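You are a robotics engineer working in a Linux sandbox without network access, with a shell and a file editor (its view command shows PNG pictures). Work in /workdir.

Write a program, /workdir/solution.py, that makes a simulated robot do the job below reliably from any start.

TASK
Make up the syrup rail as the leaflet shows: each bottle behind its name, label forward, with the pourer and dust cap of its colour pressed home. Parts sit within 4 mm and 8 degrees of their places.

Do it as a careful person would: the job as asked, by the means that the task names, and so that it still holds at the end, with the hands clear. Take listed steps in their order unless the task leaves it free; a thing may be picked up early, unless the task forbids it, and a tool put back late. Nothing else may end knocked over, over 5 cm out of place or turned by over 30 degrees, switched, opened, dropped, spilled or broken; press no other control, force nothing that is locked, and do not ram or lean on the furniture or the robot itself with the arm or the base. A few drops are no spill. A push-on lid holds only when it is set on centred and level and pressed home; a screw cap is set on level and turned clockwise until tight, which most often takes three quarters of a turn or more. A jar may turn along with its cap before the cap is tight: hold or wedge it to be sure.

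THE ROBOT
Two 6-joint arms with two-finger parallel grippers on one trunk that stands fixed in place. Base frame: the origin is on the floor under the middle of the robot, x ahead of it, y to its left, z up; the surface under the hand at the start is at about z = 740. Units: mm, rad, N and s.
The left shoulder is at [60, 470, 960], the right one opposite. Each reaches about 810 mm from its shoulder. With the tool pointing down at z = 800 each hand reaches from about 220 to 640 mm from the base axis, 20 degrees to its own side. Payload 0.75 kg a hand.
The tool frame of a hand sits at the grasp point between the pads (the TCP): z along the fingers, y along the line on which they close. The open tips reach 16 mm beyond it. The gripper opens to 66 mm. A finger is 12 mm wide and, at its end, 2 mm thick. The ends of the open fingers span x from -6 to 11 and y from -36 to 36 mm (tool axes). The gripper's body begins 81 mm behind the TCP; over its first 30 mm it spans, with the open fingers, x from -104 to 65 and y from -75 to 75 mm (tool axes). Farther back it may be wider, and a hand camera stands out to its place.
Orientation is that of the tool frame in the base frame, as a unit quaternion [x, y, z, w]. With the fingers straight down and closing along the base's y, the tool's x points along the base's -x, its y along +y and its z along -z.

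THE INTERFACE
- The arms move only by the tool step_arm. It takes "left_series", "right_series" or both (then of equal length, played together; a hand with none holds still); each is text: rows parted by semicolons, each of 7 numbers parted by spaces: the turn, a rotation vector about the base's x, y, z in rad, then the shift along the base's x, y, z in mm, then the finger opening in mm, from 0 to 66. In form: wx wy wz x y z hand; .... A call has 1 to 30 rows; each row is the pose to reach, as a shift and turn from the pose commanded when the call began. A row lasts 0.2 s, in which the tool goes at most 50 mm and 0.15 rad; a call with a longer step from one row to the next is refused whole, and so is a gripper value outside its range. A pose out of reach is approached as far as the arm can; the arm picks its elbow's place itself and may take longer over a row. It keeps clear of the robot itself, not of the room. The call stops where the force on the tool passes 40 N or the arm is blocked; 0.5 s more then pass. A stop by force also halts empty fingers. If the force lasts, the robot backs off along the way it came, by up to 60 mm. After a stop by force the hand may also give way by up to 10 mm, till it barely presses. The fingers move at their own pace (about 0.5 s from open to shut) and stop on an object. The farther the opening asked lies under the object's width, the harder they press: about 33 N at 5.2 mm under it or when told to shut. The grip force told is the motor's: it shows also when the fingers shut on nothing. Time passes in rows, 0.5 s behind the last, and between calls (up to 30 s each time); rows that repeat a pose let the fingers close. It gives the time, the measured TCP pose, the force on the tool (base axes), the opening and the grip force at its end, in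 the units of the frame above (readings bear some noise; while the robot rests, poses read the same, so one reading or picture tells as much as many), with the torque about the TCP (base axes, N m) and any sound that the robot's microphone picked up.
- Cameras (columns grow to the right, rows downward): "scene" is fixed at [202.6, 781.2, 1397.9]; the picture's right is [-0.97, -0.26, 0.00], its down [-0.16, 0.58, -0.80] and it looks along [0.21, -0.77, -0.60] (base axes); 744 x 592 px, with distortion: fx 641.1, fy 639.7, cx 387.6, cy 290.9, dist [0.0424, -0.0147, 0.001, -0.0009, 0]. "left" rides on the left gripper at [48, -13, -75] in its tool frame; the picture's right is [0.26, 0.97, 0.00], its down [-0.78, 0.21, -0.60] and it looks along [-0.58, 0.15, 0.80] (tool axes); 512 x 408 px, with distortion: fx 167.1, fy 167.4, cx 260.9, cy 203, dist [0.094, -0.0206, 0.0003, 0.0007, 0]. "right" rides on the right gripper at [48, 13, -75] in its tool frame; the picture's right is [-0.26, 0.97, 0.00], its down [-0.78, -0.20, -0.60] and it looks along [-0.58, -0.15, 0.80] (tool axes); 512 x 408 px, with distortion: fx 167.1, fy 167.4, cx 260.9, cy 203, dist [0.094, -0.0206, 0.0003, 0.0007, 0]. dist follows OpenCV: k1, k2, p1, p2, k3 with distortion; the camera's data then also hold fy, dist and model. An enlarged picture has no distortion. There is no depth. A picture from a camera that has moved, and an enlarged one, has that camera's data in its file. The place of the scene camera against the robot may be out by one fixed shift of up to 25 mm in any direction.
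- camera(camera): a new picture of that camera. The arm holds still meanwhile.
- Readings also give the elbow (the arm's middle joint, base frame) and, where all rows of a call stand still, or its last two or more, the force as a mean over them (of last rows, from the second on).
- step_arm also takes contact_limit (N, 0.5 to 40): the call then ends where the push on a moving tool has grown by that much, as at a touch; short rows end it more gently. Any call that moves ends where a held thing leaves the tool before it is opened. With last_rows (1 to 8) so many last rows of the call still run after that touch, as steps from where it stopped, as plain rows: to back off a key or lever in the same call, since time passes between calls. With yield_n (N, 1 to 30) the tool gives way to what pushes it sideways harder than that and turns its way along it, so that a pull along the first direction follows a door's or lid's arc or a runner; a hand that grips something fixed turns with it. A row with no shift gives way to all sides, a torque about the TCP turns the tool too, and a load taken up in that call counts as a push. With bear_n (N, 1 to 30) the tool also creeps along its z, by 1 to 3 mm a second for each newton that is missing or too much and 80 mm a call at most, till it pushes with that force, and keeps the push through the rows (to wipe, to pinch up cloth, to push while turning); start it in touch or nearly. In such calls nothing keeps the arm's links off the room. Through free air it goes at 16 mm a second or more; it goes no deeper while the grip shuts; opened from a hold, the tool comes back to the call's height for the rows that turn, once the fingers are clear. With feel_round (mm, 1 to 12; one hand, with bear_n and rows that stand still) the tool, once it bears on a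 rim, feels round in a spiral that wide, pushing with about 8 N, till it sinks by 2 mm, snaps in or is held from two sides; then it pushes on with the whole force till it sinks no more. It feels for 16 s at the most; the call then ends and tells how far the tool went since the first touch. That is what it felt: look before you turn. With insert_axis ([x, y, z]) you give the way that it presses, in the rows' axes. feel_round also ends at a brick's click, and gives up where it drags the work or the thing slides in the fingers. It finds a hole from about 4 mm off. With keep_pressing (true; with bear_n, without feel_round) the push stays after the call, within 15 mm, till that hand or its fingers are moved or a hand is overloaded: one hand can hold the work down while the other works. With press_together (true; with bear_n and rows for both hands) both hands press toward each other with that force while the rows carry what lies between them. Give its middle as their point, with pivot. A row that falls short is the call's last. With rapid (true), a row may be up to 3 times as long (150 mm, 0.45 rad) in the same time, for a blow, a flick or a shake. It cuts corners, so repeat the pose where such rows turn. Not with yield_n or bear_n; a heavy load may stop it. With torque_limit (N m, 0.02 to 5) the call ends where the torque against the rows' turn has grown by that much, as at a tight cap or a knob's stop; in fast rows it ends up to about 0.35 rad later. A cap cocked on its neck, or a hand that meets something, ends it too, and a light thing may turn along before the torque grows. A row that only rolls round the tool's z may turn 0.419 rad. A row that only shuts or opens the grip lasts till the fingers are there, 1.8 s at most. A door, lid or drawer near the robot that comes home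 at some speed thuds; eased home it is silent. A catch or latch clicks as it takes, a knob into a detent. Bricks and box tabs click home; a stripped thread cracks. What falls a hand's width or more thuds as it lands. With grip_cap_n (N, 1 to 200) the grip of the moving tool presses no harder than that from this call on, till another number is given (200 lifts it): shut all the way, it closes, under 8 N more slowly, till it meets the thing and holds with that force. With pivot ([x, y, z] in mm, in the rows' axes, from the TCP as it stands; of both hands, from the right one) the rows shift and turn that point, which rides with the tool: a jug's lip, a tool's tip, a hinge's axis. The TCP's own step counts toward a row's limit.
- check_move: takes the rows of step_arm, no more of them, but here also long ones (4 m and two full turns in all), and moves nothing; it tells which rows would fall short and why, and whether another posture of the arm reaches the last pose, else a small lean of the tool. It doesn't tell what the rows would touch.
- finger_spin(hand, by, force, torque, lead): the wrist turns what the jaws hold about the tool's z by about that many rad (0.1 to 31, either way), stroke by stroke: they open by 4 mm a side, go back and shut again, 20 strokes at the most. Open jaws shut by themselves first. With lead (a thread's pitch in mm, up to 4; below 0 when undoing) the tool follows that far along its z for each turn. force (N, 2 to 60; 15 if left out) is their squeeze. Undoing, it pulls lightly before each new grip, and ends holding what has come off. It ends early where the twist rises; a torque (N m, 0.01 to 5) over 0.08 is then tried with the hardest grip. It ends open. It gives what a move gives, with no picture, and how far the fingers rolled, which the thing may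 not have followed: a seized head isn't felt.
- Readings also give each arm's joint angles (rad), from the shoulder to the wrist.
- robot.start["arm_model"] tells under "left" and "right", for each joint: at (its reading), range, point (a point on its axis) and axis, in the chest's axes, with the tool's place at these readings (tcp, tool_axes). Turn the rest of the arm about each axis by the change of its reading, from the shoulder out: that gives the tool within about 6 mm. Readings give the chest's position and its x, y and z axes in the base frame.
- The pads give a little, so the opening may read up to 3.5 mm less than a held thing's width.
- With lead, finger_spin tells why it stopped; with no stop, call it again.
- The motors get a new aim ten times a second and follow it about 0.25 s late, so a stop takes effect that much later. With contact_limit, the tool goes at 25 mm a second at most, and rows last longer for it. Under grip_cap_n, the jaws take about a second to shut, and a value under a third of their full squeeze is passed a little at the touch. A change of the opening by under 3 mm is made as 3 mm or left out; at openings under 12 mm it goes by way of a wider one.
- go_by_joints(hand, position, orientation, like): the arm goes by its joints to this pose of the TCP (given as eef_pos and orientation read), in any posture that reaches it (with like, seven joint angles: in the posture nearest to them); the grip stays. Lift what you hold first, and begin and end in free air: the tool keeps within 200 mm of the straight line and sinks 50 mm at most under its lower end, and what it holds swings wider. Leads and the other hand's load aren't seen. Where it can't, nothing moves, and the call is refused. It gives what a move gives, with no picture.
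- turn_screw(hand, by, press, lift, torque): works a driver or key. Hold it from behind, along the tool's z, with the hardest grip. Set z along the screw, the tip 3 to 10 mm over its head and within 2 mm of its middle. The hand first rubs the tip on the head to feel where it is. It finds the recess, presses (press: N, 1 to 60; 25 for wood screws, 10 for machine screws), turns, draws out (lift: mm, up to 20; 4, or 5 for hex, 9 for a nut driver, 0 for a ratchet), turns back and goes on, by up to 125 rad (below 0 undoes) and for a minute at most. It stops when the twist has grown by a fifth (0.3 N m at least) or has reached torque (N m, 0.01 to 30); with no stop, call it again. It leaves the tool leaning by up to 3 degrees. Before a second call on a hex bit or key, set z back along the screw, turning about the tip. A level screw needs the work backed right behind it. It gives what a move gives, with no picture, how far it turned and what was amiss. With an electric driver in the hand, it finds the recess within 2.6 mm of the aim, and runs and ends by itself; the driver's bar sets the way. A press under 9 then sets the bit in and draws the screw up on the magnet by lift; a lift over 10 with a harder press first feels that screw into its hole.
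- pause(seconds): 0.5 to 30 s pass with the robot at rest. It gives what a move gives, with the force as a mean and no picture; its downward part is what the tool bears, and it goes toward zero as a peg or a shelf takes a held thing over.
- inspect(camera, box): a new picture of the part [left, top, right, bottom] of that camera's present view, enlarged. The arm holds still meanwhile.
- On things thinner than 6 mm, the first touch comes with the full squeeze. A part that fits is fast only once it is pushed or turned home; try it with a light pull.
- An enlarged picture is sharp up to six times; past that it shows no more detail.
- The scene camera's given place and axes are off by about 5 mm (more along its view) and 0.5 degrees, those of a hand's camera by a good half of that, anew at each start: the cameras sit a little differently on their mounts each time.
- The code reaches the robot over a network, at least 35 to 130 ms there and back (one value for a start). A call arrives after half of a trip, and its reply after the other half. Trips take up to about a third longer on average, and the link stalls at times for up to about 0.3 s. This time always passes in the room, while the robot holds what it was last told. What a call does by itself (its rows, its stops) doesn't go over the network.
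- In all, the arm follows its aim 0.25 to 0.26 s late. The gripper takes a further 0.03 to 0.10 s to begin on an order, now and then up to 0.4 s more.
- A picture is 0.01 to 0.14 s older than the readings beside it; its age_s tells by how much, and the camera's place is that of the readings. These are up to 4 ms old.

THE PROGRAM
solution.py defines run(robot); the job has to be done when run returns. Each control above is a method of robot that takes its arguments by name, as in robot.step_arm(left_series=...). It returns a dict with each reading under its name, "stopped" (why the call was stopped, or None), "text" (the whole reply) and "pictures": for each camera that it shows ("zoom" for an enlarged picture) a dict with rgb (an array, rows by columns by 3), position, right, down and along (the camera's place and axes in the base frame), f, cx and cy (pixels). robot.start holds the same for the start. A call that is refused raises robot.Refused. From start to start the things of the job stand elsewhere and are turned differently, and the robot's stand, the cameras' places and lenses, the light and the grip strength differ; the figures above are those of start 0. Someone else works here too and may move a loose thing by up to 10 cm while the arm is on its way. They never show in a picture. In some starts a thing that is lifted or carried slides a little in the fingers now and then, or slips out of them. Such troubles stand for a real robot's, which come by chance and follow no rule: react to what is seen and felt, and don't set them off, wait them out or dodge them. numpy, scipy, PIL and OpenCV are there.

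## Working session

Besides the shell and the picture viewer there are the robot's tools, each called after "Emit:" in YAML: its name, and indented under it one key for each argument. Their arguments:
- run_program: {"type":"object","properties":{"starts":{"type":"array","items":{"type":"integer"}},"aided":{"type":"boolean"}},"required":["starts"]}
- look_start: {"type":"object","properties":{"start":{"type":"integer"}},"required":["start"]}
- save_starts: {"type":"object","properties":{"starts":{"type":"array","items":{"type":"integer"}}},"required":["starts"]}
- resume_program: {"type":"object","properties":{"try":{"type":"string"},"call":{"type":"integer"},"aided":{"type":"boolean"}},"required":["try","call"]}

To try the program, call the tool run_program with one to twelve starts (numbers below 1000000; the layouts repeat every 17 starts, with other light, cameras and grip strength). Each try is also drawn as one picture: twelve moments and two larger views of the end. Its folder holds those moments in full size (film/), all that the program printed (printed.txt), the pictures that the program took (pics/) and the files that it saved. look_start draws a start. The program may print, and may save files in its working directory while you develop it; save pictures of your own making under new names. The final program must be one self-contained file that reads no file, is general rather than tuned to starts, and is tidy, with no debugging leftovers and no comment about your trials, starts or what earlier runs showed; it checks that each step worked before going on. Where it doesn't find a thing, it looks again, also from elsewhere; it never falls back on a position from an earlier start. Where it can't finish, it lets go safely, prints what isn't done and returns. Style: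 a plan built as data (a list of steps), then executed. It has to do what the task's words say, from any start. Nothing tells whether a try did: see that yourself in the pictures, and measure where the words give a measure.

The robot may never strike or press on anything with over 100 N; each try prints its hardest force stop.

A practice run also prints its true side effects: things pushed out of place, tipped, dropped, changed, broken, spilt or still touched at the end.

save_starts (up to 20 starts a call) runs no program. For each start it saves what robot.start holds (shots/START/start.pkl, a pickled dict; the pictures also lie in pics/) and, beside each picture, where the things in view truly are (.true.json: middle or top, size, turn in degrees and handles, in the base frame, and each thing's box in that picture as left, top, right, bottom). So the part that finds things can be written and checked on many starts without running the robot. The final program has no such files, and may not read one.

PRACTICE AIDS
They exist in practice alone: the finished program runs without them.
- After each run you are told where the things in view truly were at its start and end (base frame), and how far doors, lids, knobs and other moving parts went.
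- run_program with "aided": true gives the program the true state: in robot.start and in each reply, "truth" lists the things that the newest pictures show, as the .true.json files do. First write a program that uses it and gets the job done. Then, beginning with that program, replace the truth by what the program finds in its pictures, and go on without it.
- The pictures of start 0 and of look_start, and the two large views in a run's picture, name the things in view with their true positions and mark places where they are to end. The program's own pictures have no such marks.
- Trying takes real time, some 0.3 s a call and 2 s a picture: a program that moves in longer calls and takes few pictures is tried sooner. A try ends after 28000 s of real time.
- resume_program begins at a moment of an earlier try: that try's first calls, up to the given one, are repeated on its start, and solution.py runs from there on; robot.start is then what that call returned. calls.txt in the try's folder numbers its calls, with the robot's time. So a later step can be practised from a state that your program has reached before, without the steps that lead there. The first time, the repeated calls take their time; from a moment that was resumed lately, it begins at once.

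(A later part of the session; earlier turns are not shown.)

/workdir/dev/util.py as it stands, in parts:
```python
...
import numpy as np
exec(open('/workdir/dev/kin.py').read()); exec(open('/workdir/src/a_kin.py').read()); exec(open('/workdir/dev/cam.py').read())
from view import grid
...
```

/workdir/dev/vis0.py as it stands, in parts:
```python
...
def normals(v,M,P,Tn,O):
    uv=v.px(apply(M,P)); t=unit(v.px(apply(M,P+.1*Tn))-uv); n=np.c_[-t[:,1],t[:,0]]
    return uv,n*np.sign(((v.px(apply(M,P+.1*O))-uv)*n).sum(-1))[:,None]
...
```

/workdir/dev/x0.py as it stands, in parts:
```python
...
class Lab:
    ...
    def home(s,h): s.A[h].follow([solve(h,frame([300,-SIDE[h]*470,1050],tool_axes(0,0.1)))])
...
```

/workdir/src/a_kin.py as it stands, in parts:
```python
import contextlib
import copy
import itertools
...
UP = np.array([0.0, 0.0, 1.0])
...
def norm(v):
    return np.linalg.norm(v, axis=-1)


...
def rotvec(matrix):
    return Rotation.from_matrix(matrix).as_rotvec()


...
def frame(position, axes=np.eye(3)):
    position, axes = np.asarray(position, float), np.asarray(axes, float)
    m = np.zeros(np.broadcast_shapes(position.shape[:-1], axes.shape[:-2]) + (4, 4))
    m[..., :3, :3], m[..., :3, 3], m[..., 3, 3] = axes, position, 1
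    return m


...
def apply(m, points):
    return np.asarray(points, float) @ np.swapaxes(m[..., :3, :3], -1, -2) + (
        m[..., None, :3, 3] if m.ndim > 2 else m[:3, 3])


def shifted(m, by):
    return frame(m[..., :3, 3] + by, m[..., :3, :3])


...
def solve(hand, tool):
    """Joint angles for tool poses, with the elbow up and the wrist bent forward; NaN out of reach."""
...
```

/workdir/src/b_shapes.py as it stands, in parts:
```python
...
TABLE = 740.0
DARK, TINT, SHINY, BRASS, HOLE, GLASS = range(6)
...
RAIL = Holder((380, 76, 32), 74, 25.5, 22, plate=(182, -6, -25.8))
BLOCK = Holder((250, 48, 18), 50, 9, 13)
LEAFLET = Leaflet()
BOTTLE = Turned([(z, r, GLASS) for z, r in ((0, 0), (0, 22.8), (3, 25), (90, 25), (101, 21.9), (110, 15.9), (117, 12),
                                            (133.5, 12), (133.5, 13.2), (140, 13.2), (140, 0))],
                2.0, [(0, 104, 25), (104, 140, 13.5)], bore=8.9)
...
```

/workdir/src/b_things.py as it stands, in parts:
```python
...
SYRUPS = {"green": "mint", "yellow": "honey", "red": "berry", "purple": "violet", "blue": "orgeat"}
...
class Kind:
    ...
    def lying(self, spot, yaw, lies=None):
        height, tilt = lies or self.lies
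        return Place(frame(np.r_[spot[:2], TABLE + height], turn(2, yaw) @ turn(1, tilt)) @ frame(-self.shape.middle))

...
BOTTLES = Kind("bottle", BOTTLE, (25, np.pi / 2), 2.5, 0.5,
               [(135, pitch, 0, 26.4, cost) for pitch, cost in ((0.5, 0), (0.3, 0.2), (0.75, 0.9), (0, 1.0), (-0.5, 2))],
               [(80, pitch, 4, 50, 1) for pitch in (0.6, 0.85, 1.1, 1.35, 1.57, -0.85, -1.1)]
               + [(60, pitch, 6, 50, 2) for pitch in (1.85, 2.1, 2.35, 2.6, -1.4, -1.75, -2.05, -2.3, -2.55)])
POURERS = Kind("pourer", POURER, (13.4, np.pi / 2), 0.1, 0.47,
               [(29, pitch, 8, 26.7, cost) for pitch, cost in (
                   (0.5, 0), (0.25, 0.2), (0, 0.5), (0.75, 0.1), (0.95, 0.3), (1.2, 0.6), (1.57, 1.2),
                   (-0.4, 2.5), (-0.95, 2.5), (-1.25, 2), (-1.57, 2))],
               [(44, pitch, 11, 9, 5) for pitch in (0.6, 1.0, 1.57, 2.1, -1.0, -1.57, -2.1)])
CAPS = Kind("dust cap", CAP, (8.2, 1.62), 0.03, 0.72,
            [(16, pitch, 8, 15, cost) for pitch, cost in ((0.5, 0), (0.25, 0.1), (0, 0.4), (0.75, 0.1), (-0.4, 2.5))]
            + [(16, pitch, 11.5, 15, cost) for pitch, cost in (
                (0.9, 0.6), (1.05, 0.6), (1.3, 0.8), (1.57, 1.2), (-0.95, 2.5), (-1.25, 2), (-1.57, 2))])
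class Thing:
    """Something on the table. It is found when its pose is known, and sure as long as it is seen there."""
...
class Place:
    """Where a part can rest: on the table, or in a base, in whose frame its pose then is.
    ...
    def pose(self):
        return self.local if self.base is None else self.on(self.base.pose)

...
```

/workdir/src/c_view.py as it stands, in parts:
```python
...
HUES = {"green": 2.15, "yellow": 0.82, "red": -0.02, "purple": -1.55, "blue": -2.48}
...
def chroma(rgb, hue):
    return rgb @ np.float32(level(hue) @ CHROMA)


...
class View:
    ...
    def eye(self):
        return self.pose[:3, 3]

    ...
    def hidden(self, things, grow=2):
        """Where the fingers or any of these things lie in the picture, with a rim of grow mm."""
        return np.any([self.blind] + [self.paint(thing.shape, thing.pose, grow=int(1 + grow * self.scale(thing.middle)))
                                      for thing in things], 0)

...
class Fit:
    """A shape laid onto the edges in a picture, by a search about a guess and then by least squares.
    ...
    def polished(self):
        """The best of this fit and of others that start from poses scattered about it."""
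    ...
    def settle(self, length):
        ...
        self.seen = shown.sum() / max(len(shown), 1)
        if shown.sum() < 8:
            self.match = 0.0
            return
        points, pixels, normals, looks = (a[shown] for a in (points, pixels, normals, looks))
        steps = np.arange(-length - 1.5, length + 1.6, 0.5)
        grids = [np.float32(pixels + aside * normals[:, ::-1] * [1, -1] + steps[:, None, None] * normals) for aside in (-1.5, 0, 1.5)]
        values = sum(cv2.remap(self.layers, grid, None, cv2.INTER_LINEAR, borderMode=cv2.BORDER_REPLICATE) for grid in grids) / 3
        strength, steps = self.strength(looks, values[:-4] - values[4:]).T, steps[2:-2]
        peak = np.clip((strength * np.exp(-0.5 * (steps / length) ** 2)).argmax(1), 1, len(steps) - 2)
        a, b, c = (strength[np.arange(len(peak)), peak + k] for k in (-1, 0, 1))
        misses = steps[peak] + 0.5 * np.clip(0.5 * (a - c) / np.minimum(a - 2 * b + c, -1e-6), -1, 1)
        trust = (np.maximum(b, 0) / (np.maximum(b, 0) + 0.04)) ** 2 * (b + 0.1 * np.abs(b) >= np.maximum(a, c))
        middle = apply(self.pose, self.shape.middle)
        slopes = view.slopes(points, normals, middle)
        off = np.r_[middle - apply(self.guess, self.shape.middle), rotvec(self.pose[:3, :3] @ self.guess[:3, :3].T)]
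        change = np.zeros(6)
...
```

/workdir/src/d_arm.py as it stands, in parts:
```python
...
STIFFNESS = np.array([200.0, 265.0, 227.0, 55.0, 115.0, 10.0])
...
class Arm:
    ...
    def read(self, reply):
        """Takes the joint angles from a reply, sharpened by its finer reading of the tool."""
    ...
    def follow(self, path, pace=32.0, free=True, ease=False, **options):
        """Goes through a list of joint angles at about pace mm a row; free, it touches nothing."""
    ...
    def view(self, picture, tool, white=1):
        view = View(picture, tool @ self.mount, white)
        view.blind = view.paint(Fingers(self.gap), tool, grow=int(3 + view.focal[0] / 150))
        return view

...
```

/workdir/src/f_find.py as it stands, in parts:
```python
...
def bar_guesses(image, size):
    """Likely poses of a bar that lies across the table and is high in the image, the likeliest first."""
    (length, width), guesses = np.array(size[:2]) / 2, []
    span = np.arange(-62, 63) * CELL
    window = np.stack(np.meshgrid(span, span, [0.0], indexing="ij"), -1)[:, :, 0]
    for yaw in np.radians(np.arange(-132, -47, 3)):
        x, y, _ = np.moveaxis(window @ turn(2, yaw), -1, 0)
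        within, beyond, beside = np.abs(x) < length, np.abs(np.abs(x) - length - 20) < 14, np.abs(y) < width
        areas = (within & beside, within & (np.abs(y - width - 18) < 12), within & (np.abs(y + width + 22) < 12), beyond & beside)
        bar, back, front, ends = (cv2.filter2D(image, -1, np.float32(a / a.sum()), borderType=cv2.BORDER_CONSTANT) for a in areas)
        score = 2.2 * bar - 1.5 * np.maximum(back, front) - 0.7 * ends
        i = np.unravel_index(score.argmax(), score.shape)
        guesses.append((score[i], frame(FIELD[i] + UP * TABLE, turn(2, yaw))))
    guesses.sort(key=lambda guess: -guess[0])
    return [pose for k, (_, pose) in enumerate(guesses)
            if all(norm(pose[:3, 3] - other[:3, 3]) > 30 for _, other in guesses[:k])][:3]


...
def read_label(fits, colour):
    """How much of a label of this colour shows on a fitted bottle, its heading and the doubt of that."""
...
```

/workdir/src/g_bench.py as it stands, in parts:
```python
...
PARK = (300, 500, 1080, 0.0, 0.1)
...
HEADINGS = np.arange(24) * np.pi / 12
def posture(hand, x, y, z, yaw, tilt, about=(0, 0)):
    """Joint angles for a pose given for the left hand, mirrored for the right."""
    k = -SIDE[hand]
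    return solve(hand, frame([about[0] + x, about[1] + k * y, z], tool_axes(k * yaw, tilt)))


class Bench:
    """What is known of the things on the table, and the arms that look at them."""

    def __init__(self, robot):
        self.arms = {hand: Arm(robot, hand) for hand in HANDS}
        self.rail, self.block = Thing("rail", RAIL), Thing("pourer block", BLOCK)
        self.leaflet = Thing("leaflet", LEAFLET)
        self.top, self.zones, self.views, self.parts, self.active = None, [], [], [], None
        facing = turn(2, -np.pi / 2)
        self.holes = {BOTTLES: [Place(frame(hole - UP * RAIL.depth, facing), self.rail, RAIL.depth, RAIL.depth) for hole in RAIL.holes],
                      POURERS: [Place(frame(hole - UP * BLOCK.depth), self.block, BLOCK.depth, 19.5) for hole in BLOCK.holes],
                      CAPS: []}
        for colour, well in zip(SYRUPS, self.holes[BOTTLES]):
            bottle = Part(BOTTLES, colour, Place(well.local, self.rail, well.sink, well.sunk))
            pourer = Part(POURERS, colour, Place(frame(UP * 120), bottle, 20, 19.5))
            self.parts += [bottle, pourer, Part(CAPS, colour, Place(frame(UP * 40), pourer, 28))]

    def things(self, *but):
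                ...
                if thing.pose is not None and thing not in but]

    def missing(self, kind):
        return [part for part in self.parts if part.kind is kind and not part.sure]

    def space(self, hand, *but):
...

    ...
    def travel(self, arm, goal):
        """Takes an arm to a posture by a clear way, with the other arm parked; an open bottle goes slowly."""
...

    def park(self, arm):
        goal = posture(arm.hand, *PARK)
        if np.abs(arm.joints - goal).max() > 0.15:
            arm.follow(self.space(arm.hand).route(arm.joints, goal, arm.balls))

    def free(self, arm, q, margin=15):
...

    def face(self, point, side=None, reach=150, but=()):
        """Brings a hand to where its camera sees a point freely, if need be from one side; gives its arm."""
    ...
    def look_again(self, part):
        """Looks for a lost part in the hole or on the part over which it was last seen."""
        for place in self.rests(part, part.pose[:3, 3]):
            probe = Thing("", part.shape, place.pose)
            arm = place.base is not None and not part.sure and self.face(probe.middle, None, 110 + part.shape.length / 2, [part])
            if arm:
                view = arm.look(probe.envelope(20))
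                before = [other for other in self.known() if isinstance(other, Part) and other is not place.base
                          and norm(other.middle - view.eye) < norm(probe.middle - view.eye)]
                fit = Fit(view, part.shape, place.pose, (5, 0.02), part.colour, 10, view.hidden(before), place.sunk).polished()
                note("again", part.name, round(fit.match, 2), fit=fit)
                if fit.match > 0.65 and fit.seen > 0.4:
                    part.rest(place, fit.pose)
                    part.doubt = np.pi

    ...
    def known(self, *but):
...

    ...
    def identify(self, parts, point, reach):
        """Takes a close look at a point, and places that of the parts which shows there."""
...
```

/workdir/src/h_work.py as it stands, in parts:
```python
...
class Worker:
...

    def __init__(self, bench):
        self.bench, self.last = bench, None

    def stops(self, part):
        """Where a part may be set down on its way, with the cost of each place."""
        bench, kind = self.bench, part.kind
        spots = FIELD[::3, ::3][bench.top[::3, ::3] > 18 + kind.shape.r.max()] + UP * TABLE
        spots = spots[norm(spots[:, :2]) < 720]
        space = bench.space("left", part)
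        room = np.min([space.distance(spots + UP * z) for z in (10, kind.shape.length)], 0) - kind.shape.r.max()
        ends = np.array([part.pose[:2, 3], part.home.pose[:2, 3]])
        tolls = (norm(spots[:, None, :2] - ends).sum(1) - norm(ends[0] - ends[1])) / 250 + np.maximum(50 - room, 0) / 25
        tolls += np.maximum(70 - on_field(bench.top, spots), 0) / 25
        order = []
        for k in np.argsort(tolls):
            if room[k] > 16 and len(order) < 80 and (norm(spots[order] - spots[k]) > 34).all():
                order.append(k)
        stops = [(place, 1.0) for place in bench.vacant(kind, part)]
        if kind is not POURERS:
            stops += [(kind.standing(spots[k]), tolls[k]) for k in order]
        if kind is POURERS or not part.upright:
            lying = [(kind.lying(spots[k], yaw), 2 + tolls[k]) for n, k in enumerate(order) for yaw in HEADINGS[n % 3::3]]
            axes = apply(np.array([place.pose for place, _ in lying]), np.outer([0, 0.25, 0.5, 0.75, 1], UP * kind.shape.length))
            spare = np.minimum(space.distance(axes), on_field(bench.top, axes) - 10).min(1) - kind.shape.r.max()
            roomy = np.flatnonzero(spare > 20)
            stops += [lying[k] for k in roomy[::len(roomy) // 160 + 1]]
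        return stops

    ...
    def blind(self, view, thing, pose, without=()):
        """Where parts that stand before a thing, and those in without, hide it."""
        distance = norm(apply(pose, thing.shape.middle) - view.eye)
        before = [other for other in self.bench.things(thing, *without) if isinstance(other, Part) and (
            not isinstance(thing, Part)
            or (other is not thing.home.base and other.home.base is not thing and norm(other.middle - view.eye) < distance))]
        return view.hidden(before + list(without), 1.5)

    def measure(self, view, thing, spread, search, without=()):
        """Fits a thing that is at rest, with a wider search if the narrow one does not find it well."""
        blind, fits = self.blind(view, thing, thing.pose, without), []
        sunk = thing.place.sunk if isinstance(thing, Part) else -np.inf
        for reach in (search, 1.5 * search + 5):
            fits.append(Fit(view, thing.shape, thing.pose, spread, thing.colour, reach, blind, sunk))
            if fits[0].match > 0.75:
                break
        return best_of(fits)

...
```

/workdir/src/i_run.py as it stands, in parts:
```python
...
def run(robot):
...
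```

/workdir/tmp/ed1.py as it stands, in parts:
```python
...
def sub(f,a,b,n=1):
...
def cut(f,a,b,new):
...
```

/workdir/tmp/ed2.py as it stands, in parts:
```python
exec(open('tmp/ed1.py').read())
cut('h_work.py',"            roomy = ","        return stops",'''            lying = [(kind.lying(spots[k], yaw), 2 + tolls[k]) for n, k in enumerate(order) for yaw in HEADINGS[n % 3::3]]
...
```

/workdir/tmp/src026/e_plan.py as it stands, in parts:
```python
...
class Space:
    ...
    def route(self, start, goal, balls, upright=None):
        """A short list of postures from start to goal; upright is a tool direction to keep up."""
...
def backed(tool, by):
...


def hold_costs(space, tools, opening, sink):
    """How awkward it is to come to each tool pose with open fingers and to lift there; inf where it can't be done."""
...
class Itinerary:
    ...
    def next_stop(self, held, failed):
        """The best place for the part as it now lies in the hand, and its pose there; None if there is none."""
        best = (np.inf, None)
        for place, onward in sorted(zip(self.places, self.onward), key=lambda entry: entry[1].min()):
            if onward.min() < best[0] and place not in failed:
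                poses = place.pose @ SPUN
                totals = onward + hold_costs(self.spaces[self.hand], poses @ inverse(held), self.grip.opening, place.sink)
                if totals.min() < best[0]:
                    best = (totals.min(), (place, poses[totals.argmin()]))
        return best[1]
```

View /workdir/tmp/a.png

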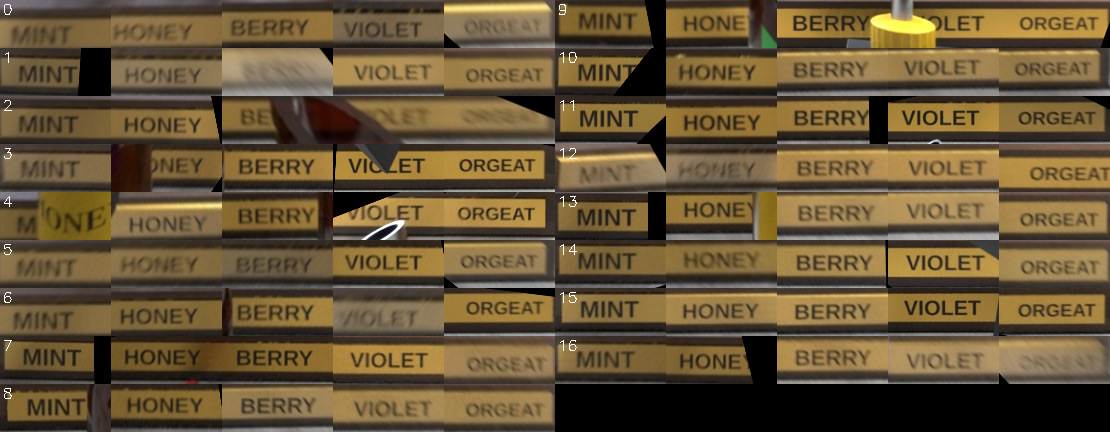

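```bash
cd /workdir; awk 'length>120 && !/^ *note\(/ {print FILENAME":"FNR": "$0}' src/*.py; python3 - <<'EOF'
import ast,re,collections,subprocess
src=subprocess.run("cat src/[a-z]_*.py | grep -vE '^\\s*note\\(|#dev$'",shell=True,capture_output=True,text=True).stdout
t=ast.parse(src)
names=collections.Counter(re.findall(r'[A-Za-z_]\w*',re.sub(r'""".*?"""','',src,flags=re.S)))
for n in ast.walk(t):
    if isinstance(n,(ast.FunctionDef,ast.ClassDef)) and names[n.name]<2: print('unused def',n.name)
    if isinstance(n,ast.Name) and isinstance(n.ctx,ast.Store) and names[n.id]<2: print('unused name',n.id)
    if isinstance(n,ast.Attribute) and isinstance(n.ctx,ast.Store) and names[n.attr]<2: print('unused attr',n.attr)
for f in ast.walk(t):
    if isinstance(f,ast.FunctionDef):
        st={n.id for n in ast.walk(f) if isinstance(n,ast.Name) and isinstance(n.ctx,ast.Store)}|{a.arg for a in f.args.args}
        ld={n.id for n in ast.walk(f) if isinstance(n,ast.Name) and isinstance(n.ctx,ast.Load)}
        u=st-ld-{'_','self'}
        if u: print(f.name,u)
print([f.name for f in ast.walk(t) if isinstance(f,(ast.FunctionDef,ast.ClassDef)) and not ast.get_docstring(f) and f.name!='__init__'])
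EOF
```

```text
src/b_things.py:46:                [(135, pitch, 0, 26.4, cost) for pitch, cost in ((0.5, 0), (0.3, 0.2), (0.75, 0.9), (0, 1.0), (-0.5, 2))],
src/c_view.py:104:             self.stacks[colour] = np.dstack([-self.rgb.min(2), chroma(self.rgb, HUES[colour or "yellow"]), np.sqrt(self.rgb)])
src/c_view.py:218:         grids = [np.float32(pixels + aside * normals[:, ::-1] * [1, -1] + steps[:, None, None] * normals) for aside in (-1.5, 0, 1.5)]
src/c_view.py:219:         values = sum(cv2.remap(self.layers, grid, None, cv2.INTER_LINEAR, borderMode=cv2.BORDER_REPLICATE) for grid in grids) / 3
src/d_arm.py:82:         return np.maximum(friction + extra, 0) * direction + bias - sag + (wrist + hand) * (push - self.load) / STIFFNESS
src/d_arm.py:203:             result.append(root @ np.r_[apply(found, RAIL.middle) - apply(pose, RAIL.middle), rotvec(found[:3, :3] @ pose[:3, :3].T)])
src/e_plan.py:195:                 totals = onward + hold_costs(self.spaces[self.hand], poses @ inverse(held), self.grip.opening, place.sink)
src/f_find.py:24:             behind = view.eye + (points - view.eye) * (view.eye[2] - TABLE) / np.maximum(view.eye[2] - points[..., 2:], 1)
src/f_find.py:56:         areas = (within & beside, within & (np.abs(y - width - 18) < 12), within & (np.abs(y + width + 22) < 12), beyond & beside)
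src/f_find.py:57:         bar, back, front, ends = (cv2.filter2D(image, -1, np.float32(a / a.sum()), borderType=cv2.BORDER_CONSTANT) for a in areas)
src/f_find.py:77:             fits += [fit] + [Fit(view, shape, fit.pose @ frame(hole), (10, 0.05), search=8, blind=blind) for hole in shape.holes[[1, 3]]]
src/f_find.py:160:         shows = cv2.morphologyEx(cv2.morphologyEx(shows, cv2.MORPH_CLOSE, np.ones((3, 3))), cv2.MORPH_OPEN, np.ones((11, 11)))
src/g_bench.py:29:         self.holes = {BOTTLES: [Place(frame(hole - UP * RAIL.depth, facing), self.rail, RAIL.depth, RAIL.depth) for hole in RAIL.holes],
src/g_bench.py:30:                       POURERS: [Place(frame(hole - UP * BLOCK.depth), self.block, BLOCK.depth, 19.5) for hole in BLOCK.holes],
src/g_bench.py:78:             costs = (np.abs(q - arm.joints).max(1) + 0.2 * blocked + 1.5 * (np.abs(arm.joints - posture(hand, *PARK)).max() < 0.15)
src/g_bench.py:174:                     self.identify([part for part in self.missing(POURERS) + self.missing(CAPS) if part.colour == colour],
src/g_bench.py:183:             arm = place.base is not None and not part.sure and self.face(probe.middle, None, 110 + part.shape.length / 2, [part])
src/g_bench.py:188:                 fit = Fit(view, part.shape, place.pose, (5, 0.02), part.colour, 10, view.hidden(before), place.sunk).polished()
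src/g_bench.py:264:             (amount, yaw, doubt), part = max(((read_label(fits, part.colour), part) for part in wanted), key=lambda entry: entry[0])
src/g_bench.py:280:             without = [thing for thing in self.known(self.block) if thing.shape in (RAIL, BOTTLE, LEAFLET) or thing.colour == colour]
src/h_work.py:33:             lying = [(kind.lying(spots[k], yaw), 2 + tolls[k]) for n, k in enumerate(order) for yaw in HEADINGS[n % 3::3]]
src/h_work.py:34:             axes = apply(np.array([place.pose for place, _ in lying]), np.outer([0, 0.25, 0.5, 0.75, 1], UP * kind.shape.length))
src/h_work.py:73:             or (other is not thing.home.base and other.home.base is not thing and norm(other.middle - view.eye) < distance))]
src/h_work.py:134:         slopes = view.slopes(points, normals, mouth) * (shown * np.where(np.isin(looks, (BRASS, SHINY)), 0.2, 0.5))[:, None]
src/h_work.py:180:         for overlook in (shifted(standoff, rise), backed(shifted(standoff, rise / 2), 70), backed(standoff, 70), standoff):
unused def run
hulls {'look'}
hulls {'look'}
outline {'eye'}
['norm', 'unit', 'wrap', 'heading', 'rot', 'rotvec', 'frame', 'inverse', 'apply', 'shifted', 'forward', 'ring', 'chroma', 'tinted', 'darkness', 'camera_pose', 'part_balls', 'backed', 'on_field', 'blurred', 'bottle_guesses', 'run', 'add', 'line', 'table', 'hulls', 'outline', 'hulls', 'outline', 'sides', 'hulls', 'outline', 'holds', 'standing', 'lying', 'middle', 'envelope', 'pose', 'upright', 'rest', 'eye', 'bent', 'pixels', 'rays', 'ground', 'paint', 'faces', 'close_in', 'move', 'joints', 'tool', 'call', 'rows_between', 'grip', 'view', 'unpack', 'misses', 'costs_at', 'agreement', 'overlap', 'things', 'missing', 'space', 'park', 'free', 'tour', 'calibrate', 'lost', 'look_around', 'known', 'find_holders',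 'carrier', 'find_bottles', 'itinerary', 'nearly_home', 'let_go', 'clear', 'rank', 'clear']
```

```bash
cd /workdir; cp -r src tmp/src028; cat > tmp/e2.py <<'EOF'
exec(open('tmp/ed1.py').read())
sub('a_kin.py','import contextlib\n','''"""Makes up the syrup rail: bottles behind their names, then their pourers, then their dust caps.

Things are found by laying their shapes onto the hand cameras' pictures. Each part is measured again just
before it is taken, in the fingers, and against the place that it goes into. The plan stands in run().
Lengths are in mm, angles in rad, and a pose is a 4 x 4 matrix in the base frame.
"""

import contextlib
''')
sub('b_things.py','''               [(135, pitch, 0, 26.4, cost) for pitch, cost in ((0.5, 0), (0.3, 0.2), (0.75, 0.9), (0, 1.0), (-0.5, 2))],
''','''               [(135, pitch, 0, 26.4, cost) for pitch, cost in (
                   (0.5, 0), (0.3, 0.2), (0.75, 0.9), (0, 1.0), (-0.5, 2))],
''')
sub('c_view.py','''            self.stacks[colour] = np.dstack([-self.rgb.min(2), chroma(self.rgb, HUES[colour or "yellow"]), np.sqrt(self.rgb)])
''','''            tint = chroma(self.rgb, HUES[colour or "yellow"])
            self.stacks[colour] = np.dstack([-self.rgb.min(2), tint, np.sqrt(self.rgb)])
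''')
cut('c_view.py','        grids = [np.float32(pixels + aside','        strength, steps = self.strength','''        grid, along = pixels + steps[:, None, None] * normals, normals[:, ::-1] * [1, -1]
        values = sum(cv2.remap(self.layers, np.float32(grid + aside * along), None, cv2.INTER_LINEAR,
                               borderMode=cv2.BORDER_REPLICATE) for aside in (-1.5, 0, 1.5)) / 3
''')
sub('d_arm.py','''        return np.maximum(friction + extra, 0) * direction + bias - sag + (wrist + hand) * (push - self.load) / STIFFNESS
''','''        give = (wrist + hand) * (push - self.load) / STIFFNESS
        return np.maximum(friction + extra, 0) * direction + bias - sag + give
''')
sub('d_arm.py','''            result.append(root @ np.r_[apply(found, RAIL.middle) - apply(pose, RAIL.middle), rotvec(found[:3, :3] @ pose[:3, :3].T)])
''','''            shift = apply(found, RAIL.middle) - apply(pose, RAIL.middle)
            result.append(root @ np.r_[shift, rotvec(found[:3, :3] @ pose[:3, :3].T)])
''')
sub('e_plan.py','''        best = (np.inf, None)
        for place, onward''','''        best, space = (np.inf, None), self.spaces[self.hand]
        for place, onward''')
sub('e_plan.py','hold_costs(self.spaces[self.hand], poses','hold_costs(space, poses')
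sub('f_find.py','''            behind = view.eye + (points - view.eye) * (view.eye[2] - TABLE) / np.maximum(view.eye[2] - points[..., 2:], 1)
''','''            farther = (view.eye[2] - TABLE) / np.maximum(view.eye[2] - points[..., 2:], 1)
            behind = view.eye + (points - view.eye) * farther
''')
cut('f_find.py','        areas = (within & beside','        score = 2.2 * bar','''        areas = (within & beside, within & (np.abs(y - width - 18) < 12), within & (np.abs(y + width + 22) < 12),
                 beyond & beside)
        bar, back, front, ends = (cv2.filter2D(image, -1, np.float32(area / area.sum()), borderType=cv2.BORDER_CONSTANT)
                                  for area in areas)
''')
sub('f_find.py','''            fits += [fit] + [Fit(view, shape, fit.pose @ frame(hole), (10, 0.05), search=8, blind=blind) for hole in shape.holes[[1, 3]]]
''','''            fits += [fit] + [Fit(view, shape, fit.pose @ frame(hole), (10, 0.05), search=8, blind=blind)
                             for hole in shape.holes[[1, 3]]]
''')
sub('f_find.py','''        shows = cv2.morphologyEx(cv2.morphologyEx(shows, cv2.MORPH_CLOSE, np.ones((3, 3))), cv2.MORPH_OPEN, np.ones((11, 11)))
''','''        shows = cv2.morphologyEx(shows, cv2.MORPH_CLOSE, np.ones((3, 3)))
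        shows = cv2.morphologyEx(shows, cv2.MORPH_OPEN, np.ones((11, 11)))
''')
cut('g_bench.py','        self.holes = {BOTTLES','        for colour, well in','''        wells = [Place(frame(hole - UP * RAIL.depth, facing), self.rail, RAIL.depth, RAIL.depth) for hole in RAIL.holes]
        sockets = [Place(frame(hole - UP * BLOCK.depth), self.block, BLOCK.depth, 19.5) for hole in BLOCK.holes]
        self.holes = {BOTTLES: wells, POURERS: sockets, CAPS: []}
''')
sub('g_bench.py','zip(SYRUPS, self.holes[BOTTLES])','zip(SYRUPS, wells)')
sub('g_bench.py','''            costs = (np.abs(q - arm.joints).max(1) + 0.2 * blocked + 1.5 * (np.abs(arm.joints - posture(hand, *PARK)).max() < 0.15)
''','''            costs = (np.abs(q - arm.joints).max(1) + 0.2 * blocked + 1.5 * parked(arm)
''')
sub('g_bench.py','''        goal = posture(arm.hand, *PARK)
        if np.abs(arm.joints - goal).max() > 0.15:
            arm.follow(self.space(arm.hand).route(arm.joints, goal, arm.balls))
''','''        if not parked(arm):
            arm.follow(self.space(arm.hand).route(arm.joints, posture(arm.hand, *PARK), arm.balls))
''')
sub('g_bench.py','''class Bench:
''','''def parked(arm):
    return np.abs(arm.joints - posture(arm.hand, *PARK)).max() < 0.15


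class Bench:
''')
sub('g_bench.py','''                    self.identify([part for part in self.missing(POURERS) + self.missing(CAPS) if part.colour == colour],
                                  point + UP * 15, 150)
''','''                    wanted = [part for part in self.missing(POURERS, CAPS) if part.colour == colour]
                    self.identify(wanted, point + UP * 15, 150)
''')
sub('g_bench.py','self.missing(POURERS) + self.missing(CAPS)','self.missing(POURERS, CAPS)')
sub('g_bench.py','''    def missing(self, kind):
        return [part for part in self.parts if part.kind is kind and not part.sure]''','''    def missing(self, *kinds):
        return [part for part in self.parts if part.kind in kinds and not part.sure]''')
sub('g_bench.py','''            probe = Thing("", part.shape, place.pose)
            arm = place.base is not None and not part.sure and self.face(probe.middle, None, 110 + part.shape.length / 2, [part])
''','''            probe, reach = Thing("", part.shape, place.pose), 110 + part.shape.length / 2
            arm = place.base is not None and not part.sure and self.face(probe.middle, None, reach, [part])
''')
sub('g_bench.py','''                fit = Fit(view, part.shape, place.pose, (5, 0.02), part.colour, 10, view.hidden(before), place.sunk).polished()
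''','''                blind = view.hidden(before)
                fit = Fit(view, part.shape, place.pose, (5, 0.02), part.colour, 10, blind, place.sunk).polished()
''')
sub('g_bench.py','''            (amount, yaw, doubt), part = max(((read_label(fits, part.colour), part) for part in wanted), key=lambda entry: entry[0])
''','''            labels = {part: read_label(fits, part.colour) for part in wanted}
            part = max(labels, key=labels.get)
            amount, yaw, doubt = labels[part]
''')
sub('g_bench.py','''            without = [thing for thing in self.known(self.block) if thing.shape in (RAIL, BOTTLE, LEAFLET) or thing.colour == colour]
''','''            without = [thing for thing in self.known(self.block)
                       if thing.shape in (RAIL, BOTTLE, LEAFLET) or thing.colour == colour]
''')
cut('h_work.py','            lying = [(kind.lying','            spare = np.minimum','''            lying = [(kind.lying(spots[k], yaw), 2 + tolls[k])
                     for n, k in enumerate(order) for yaw in HEADINGS[n % 3::3]]
            axis = np.outer(np.linspace(0, kind.shape.length, 5), UP)
            axes = apply(np.array([place.pose for place, _ in lying]), axis)
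''')
cut('h_work.py','        before = [other for other in self.bench.things(thing, *without)','    def measure(','''        before = [other for other in self.bench.things(thing, *without) if isinstance(other, Part)]
        if isinstance(thing, Part):
            before = [other for other in before if other is not thing.home.base and other.home.base is not thing
                      and norm(other.middle - view.eye) < distance]
        return view.hidden(before + list(without), 1.5)

''')
sub('h_work.py','''        slopes = view.slopes(points, normals, mouth) * (shown * np.where(np.isin(looks, (BRASS, SHINY)), 0.2, 0.5))[:, None]
''','''        trust = shown * np.where(np.isin(looks, (BRASS, SHINY)), 0.2, 0.5)
        slopes = view.slopes(points, normals, mouth) * trust[:, None]
''')
sub('h_work.py','''        for overlook in (shifted(standoff, rise), backed(shifted(standoff, rise / 2), 70), backed(standoff, 70), standoff):
            if overlook is standoff or bench.free(arm, solve(hand, overlook)):
                bench.travel(arm, solve(hand, overlook))
                break
''','''        overlooks = (shifted(standoff, rise), backed(shifted(standoff, rise / 2), 70), backed(standoff, 70))
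        overlook = next((pose for pose in overlooks if bench.free(arm, solve(hand, pose))), standoff)
        bench.travel(arm, solve(hand, overlook))
''')
EOF
python3 tmp/e2.py; awk 'length>120 && !/^ *note\(/ {print FILENAME":"FNR": "$0}' src/*.py; ./build.sh dev/note.py
```

```text
(no output)
```

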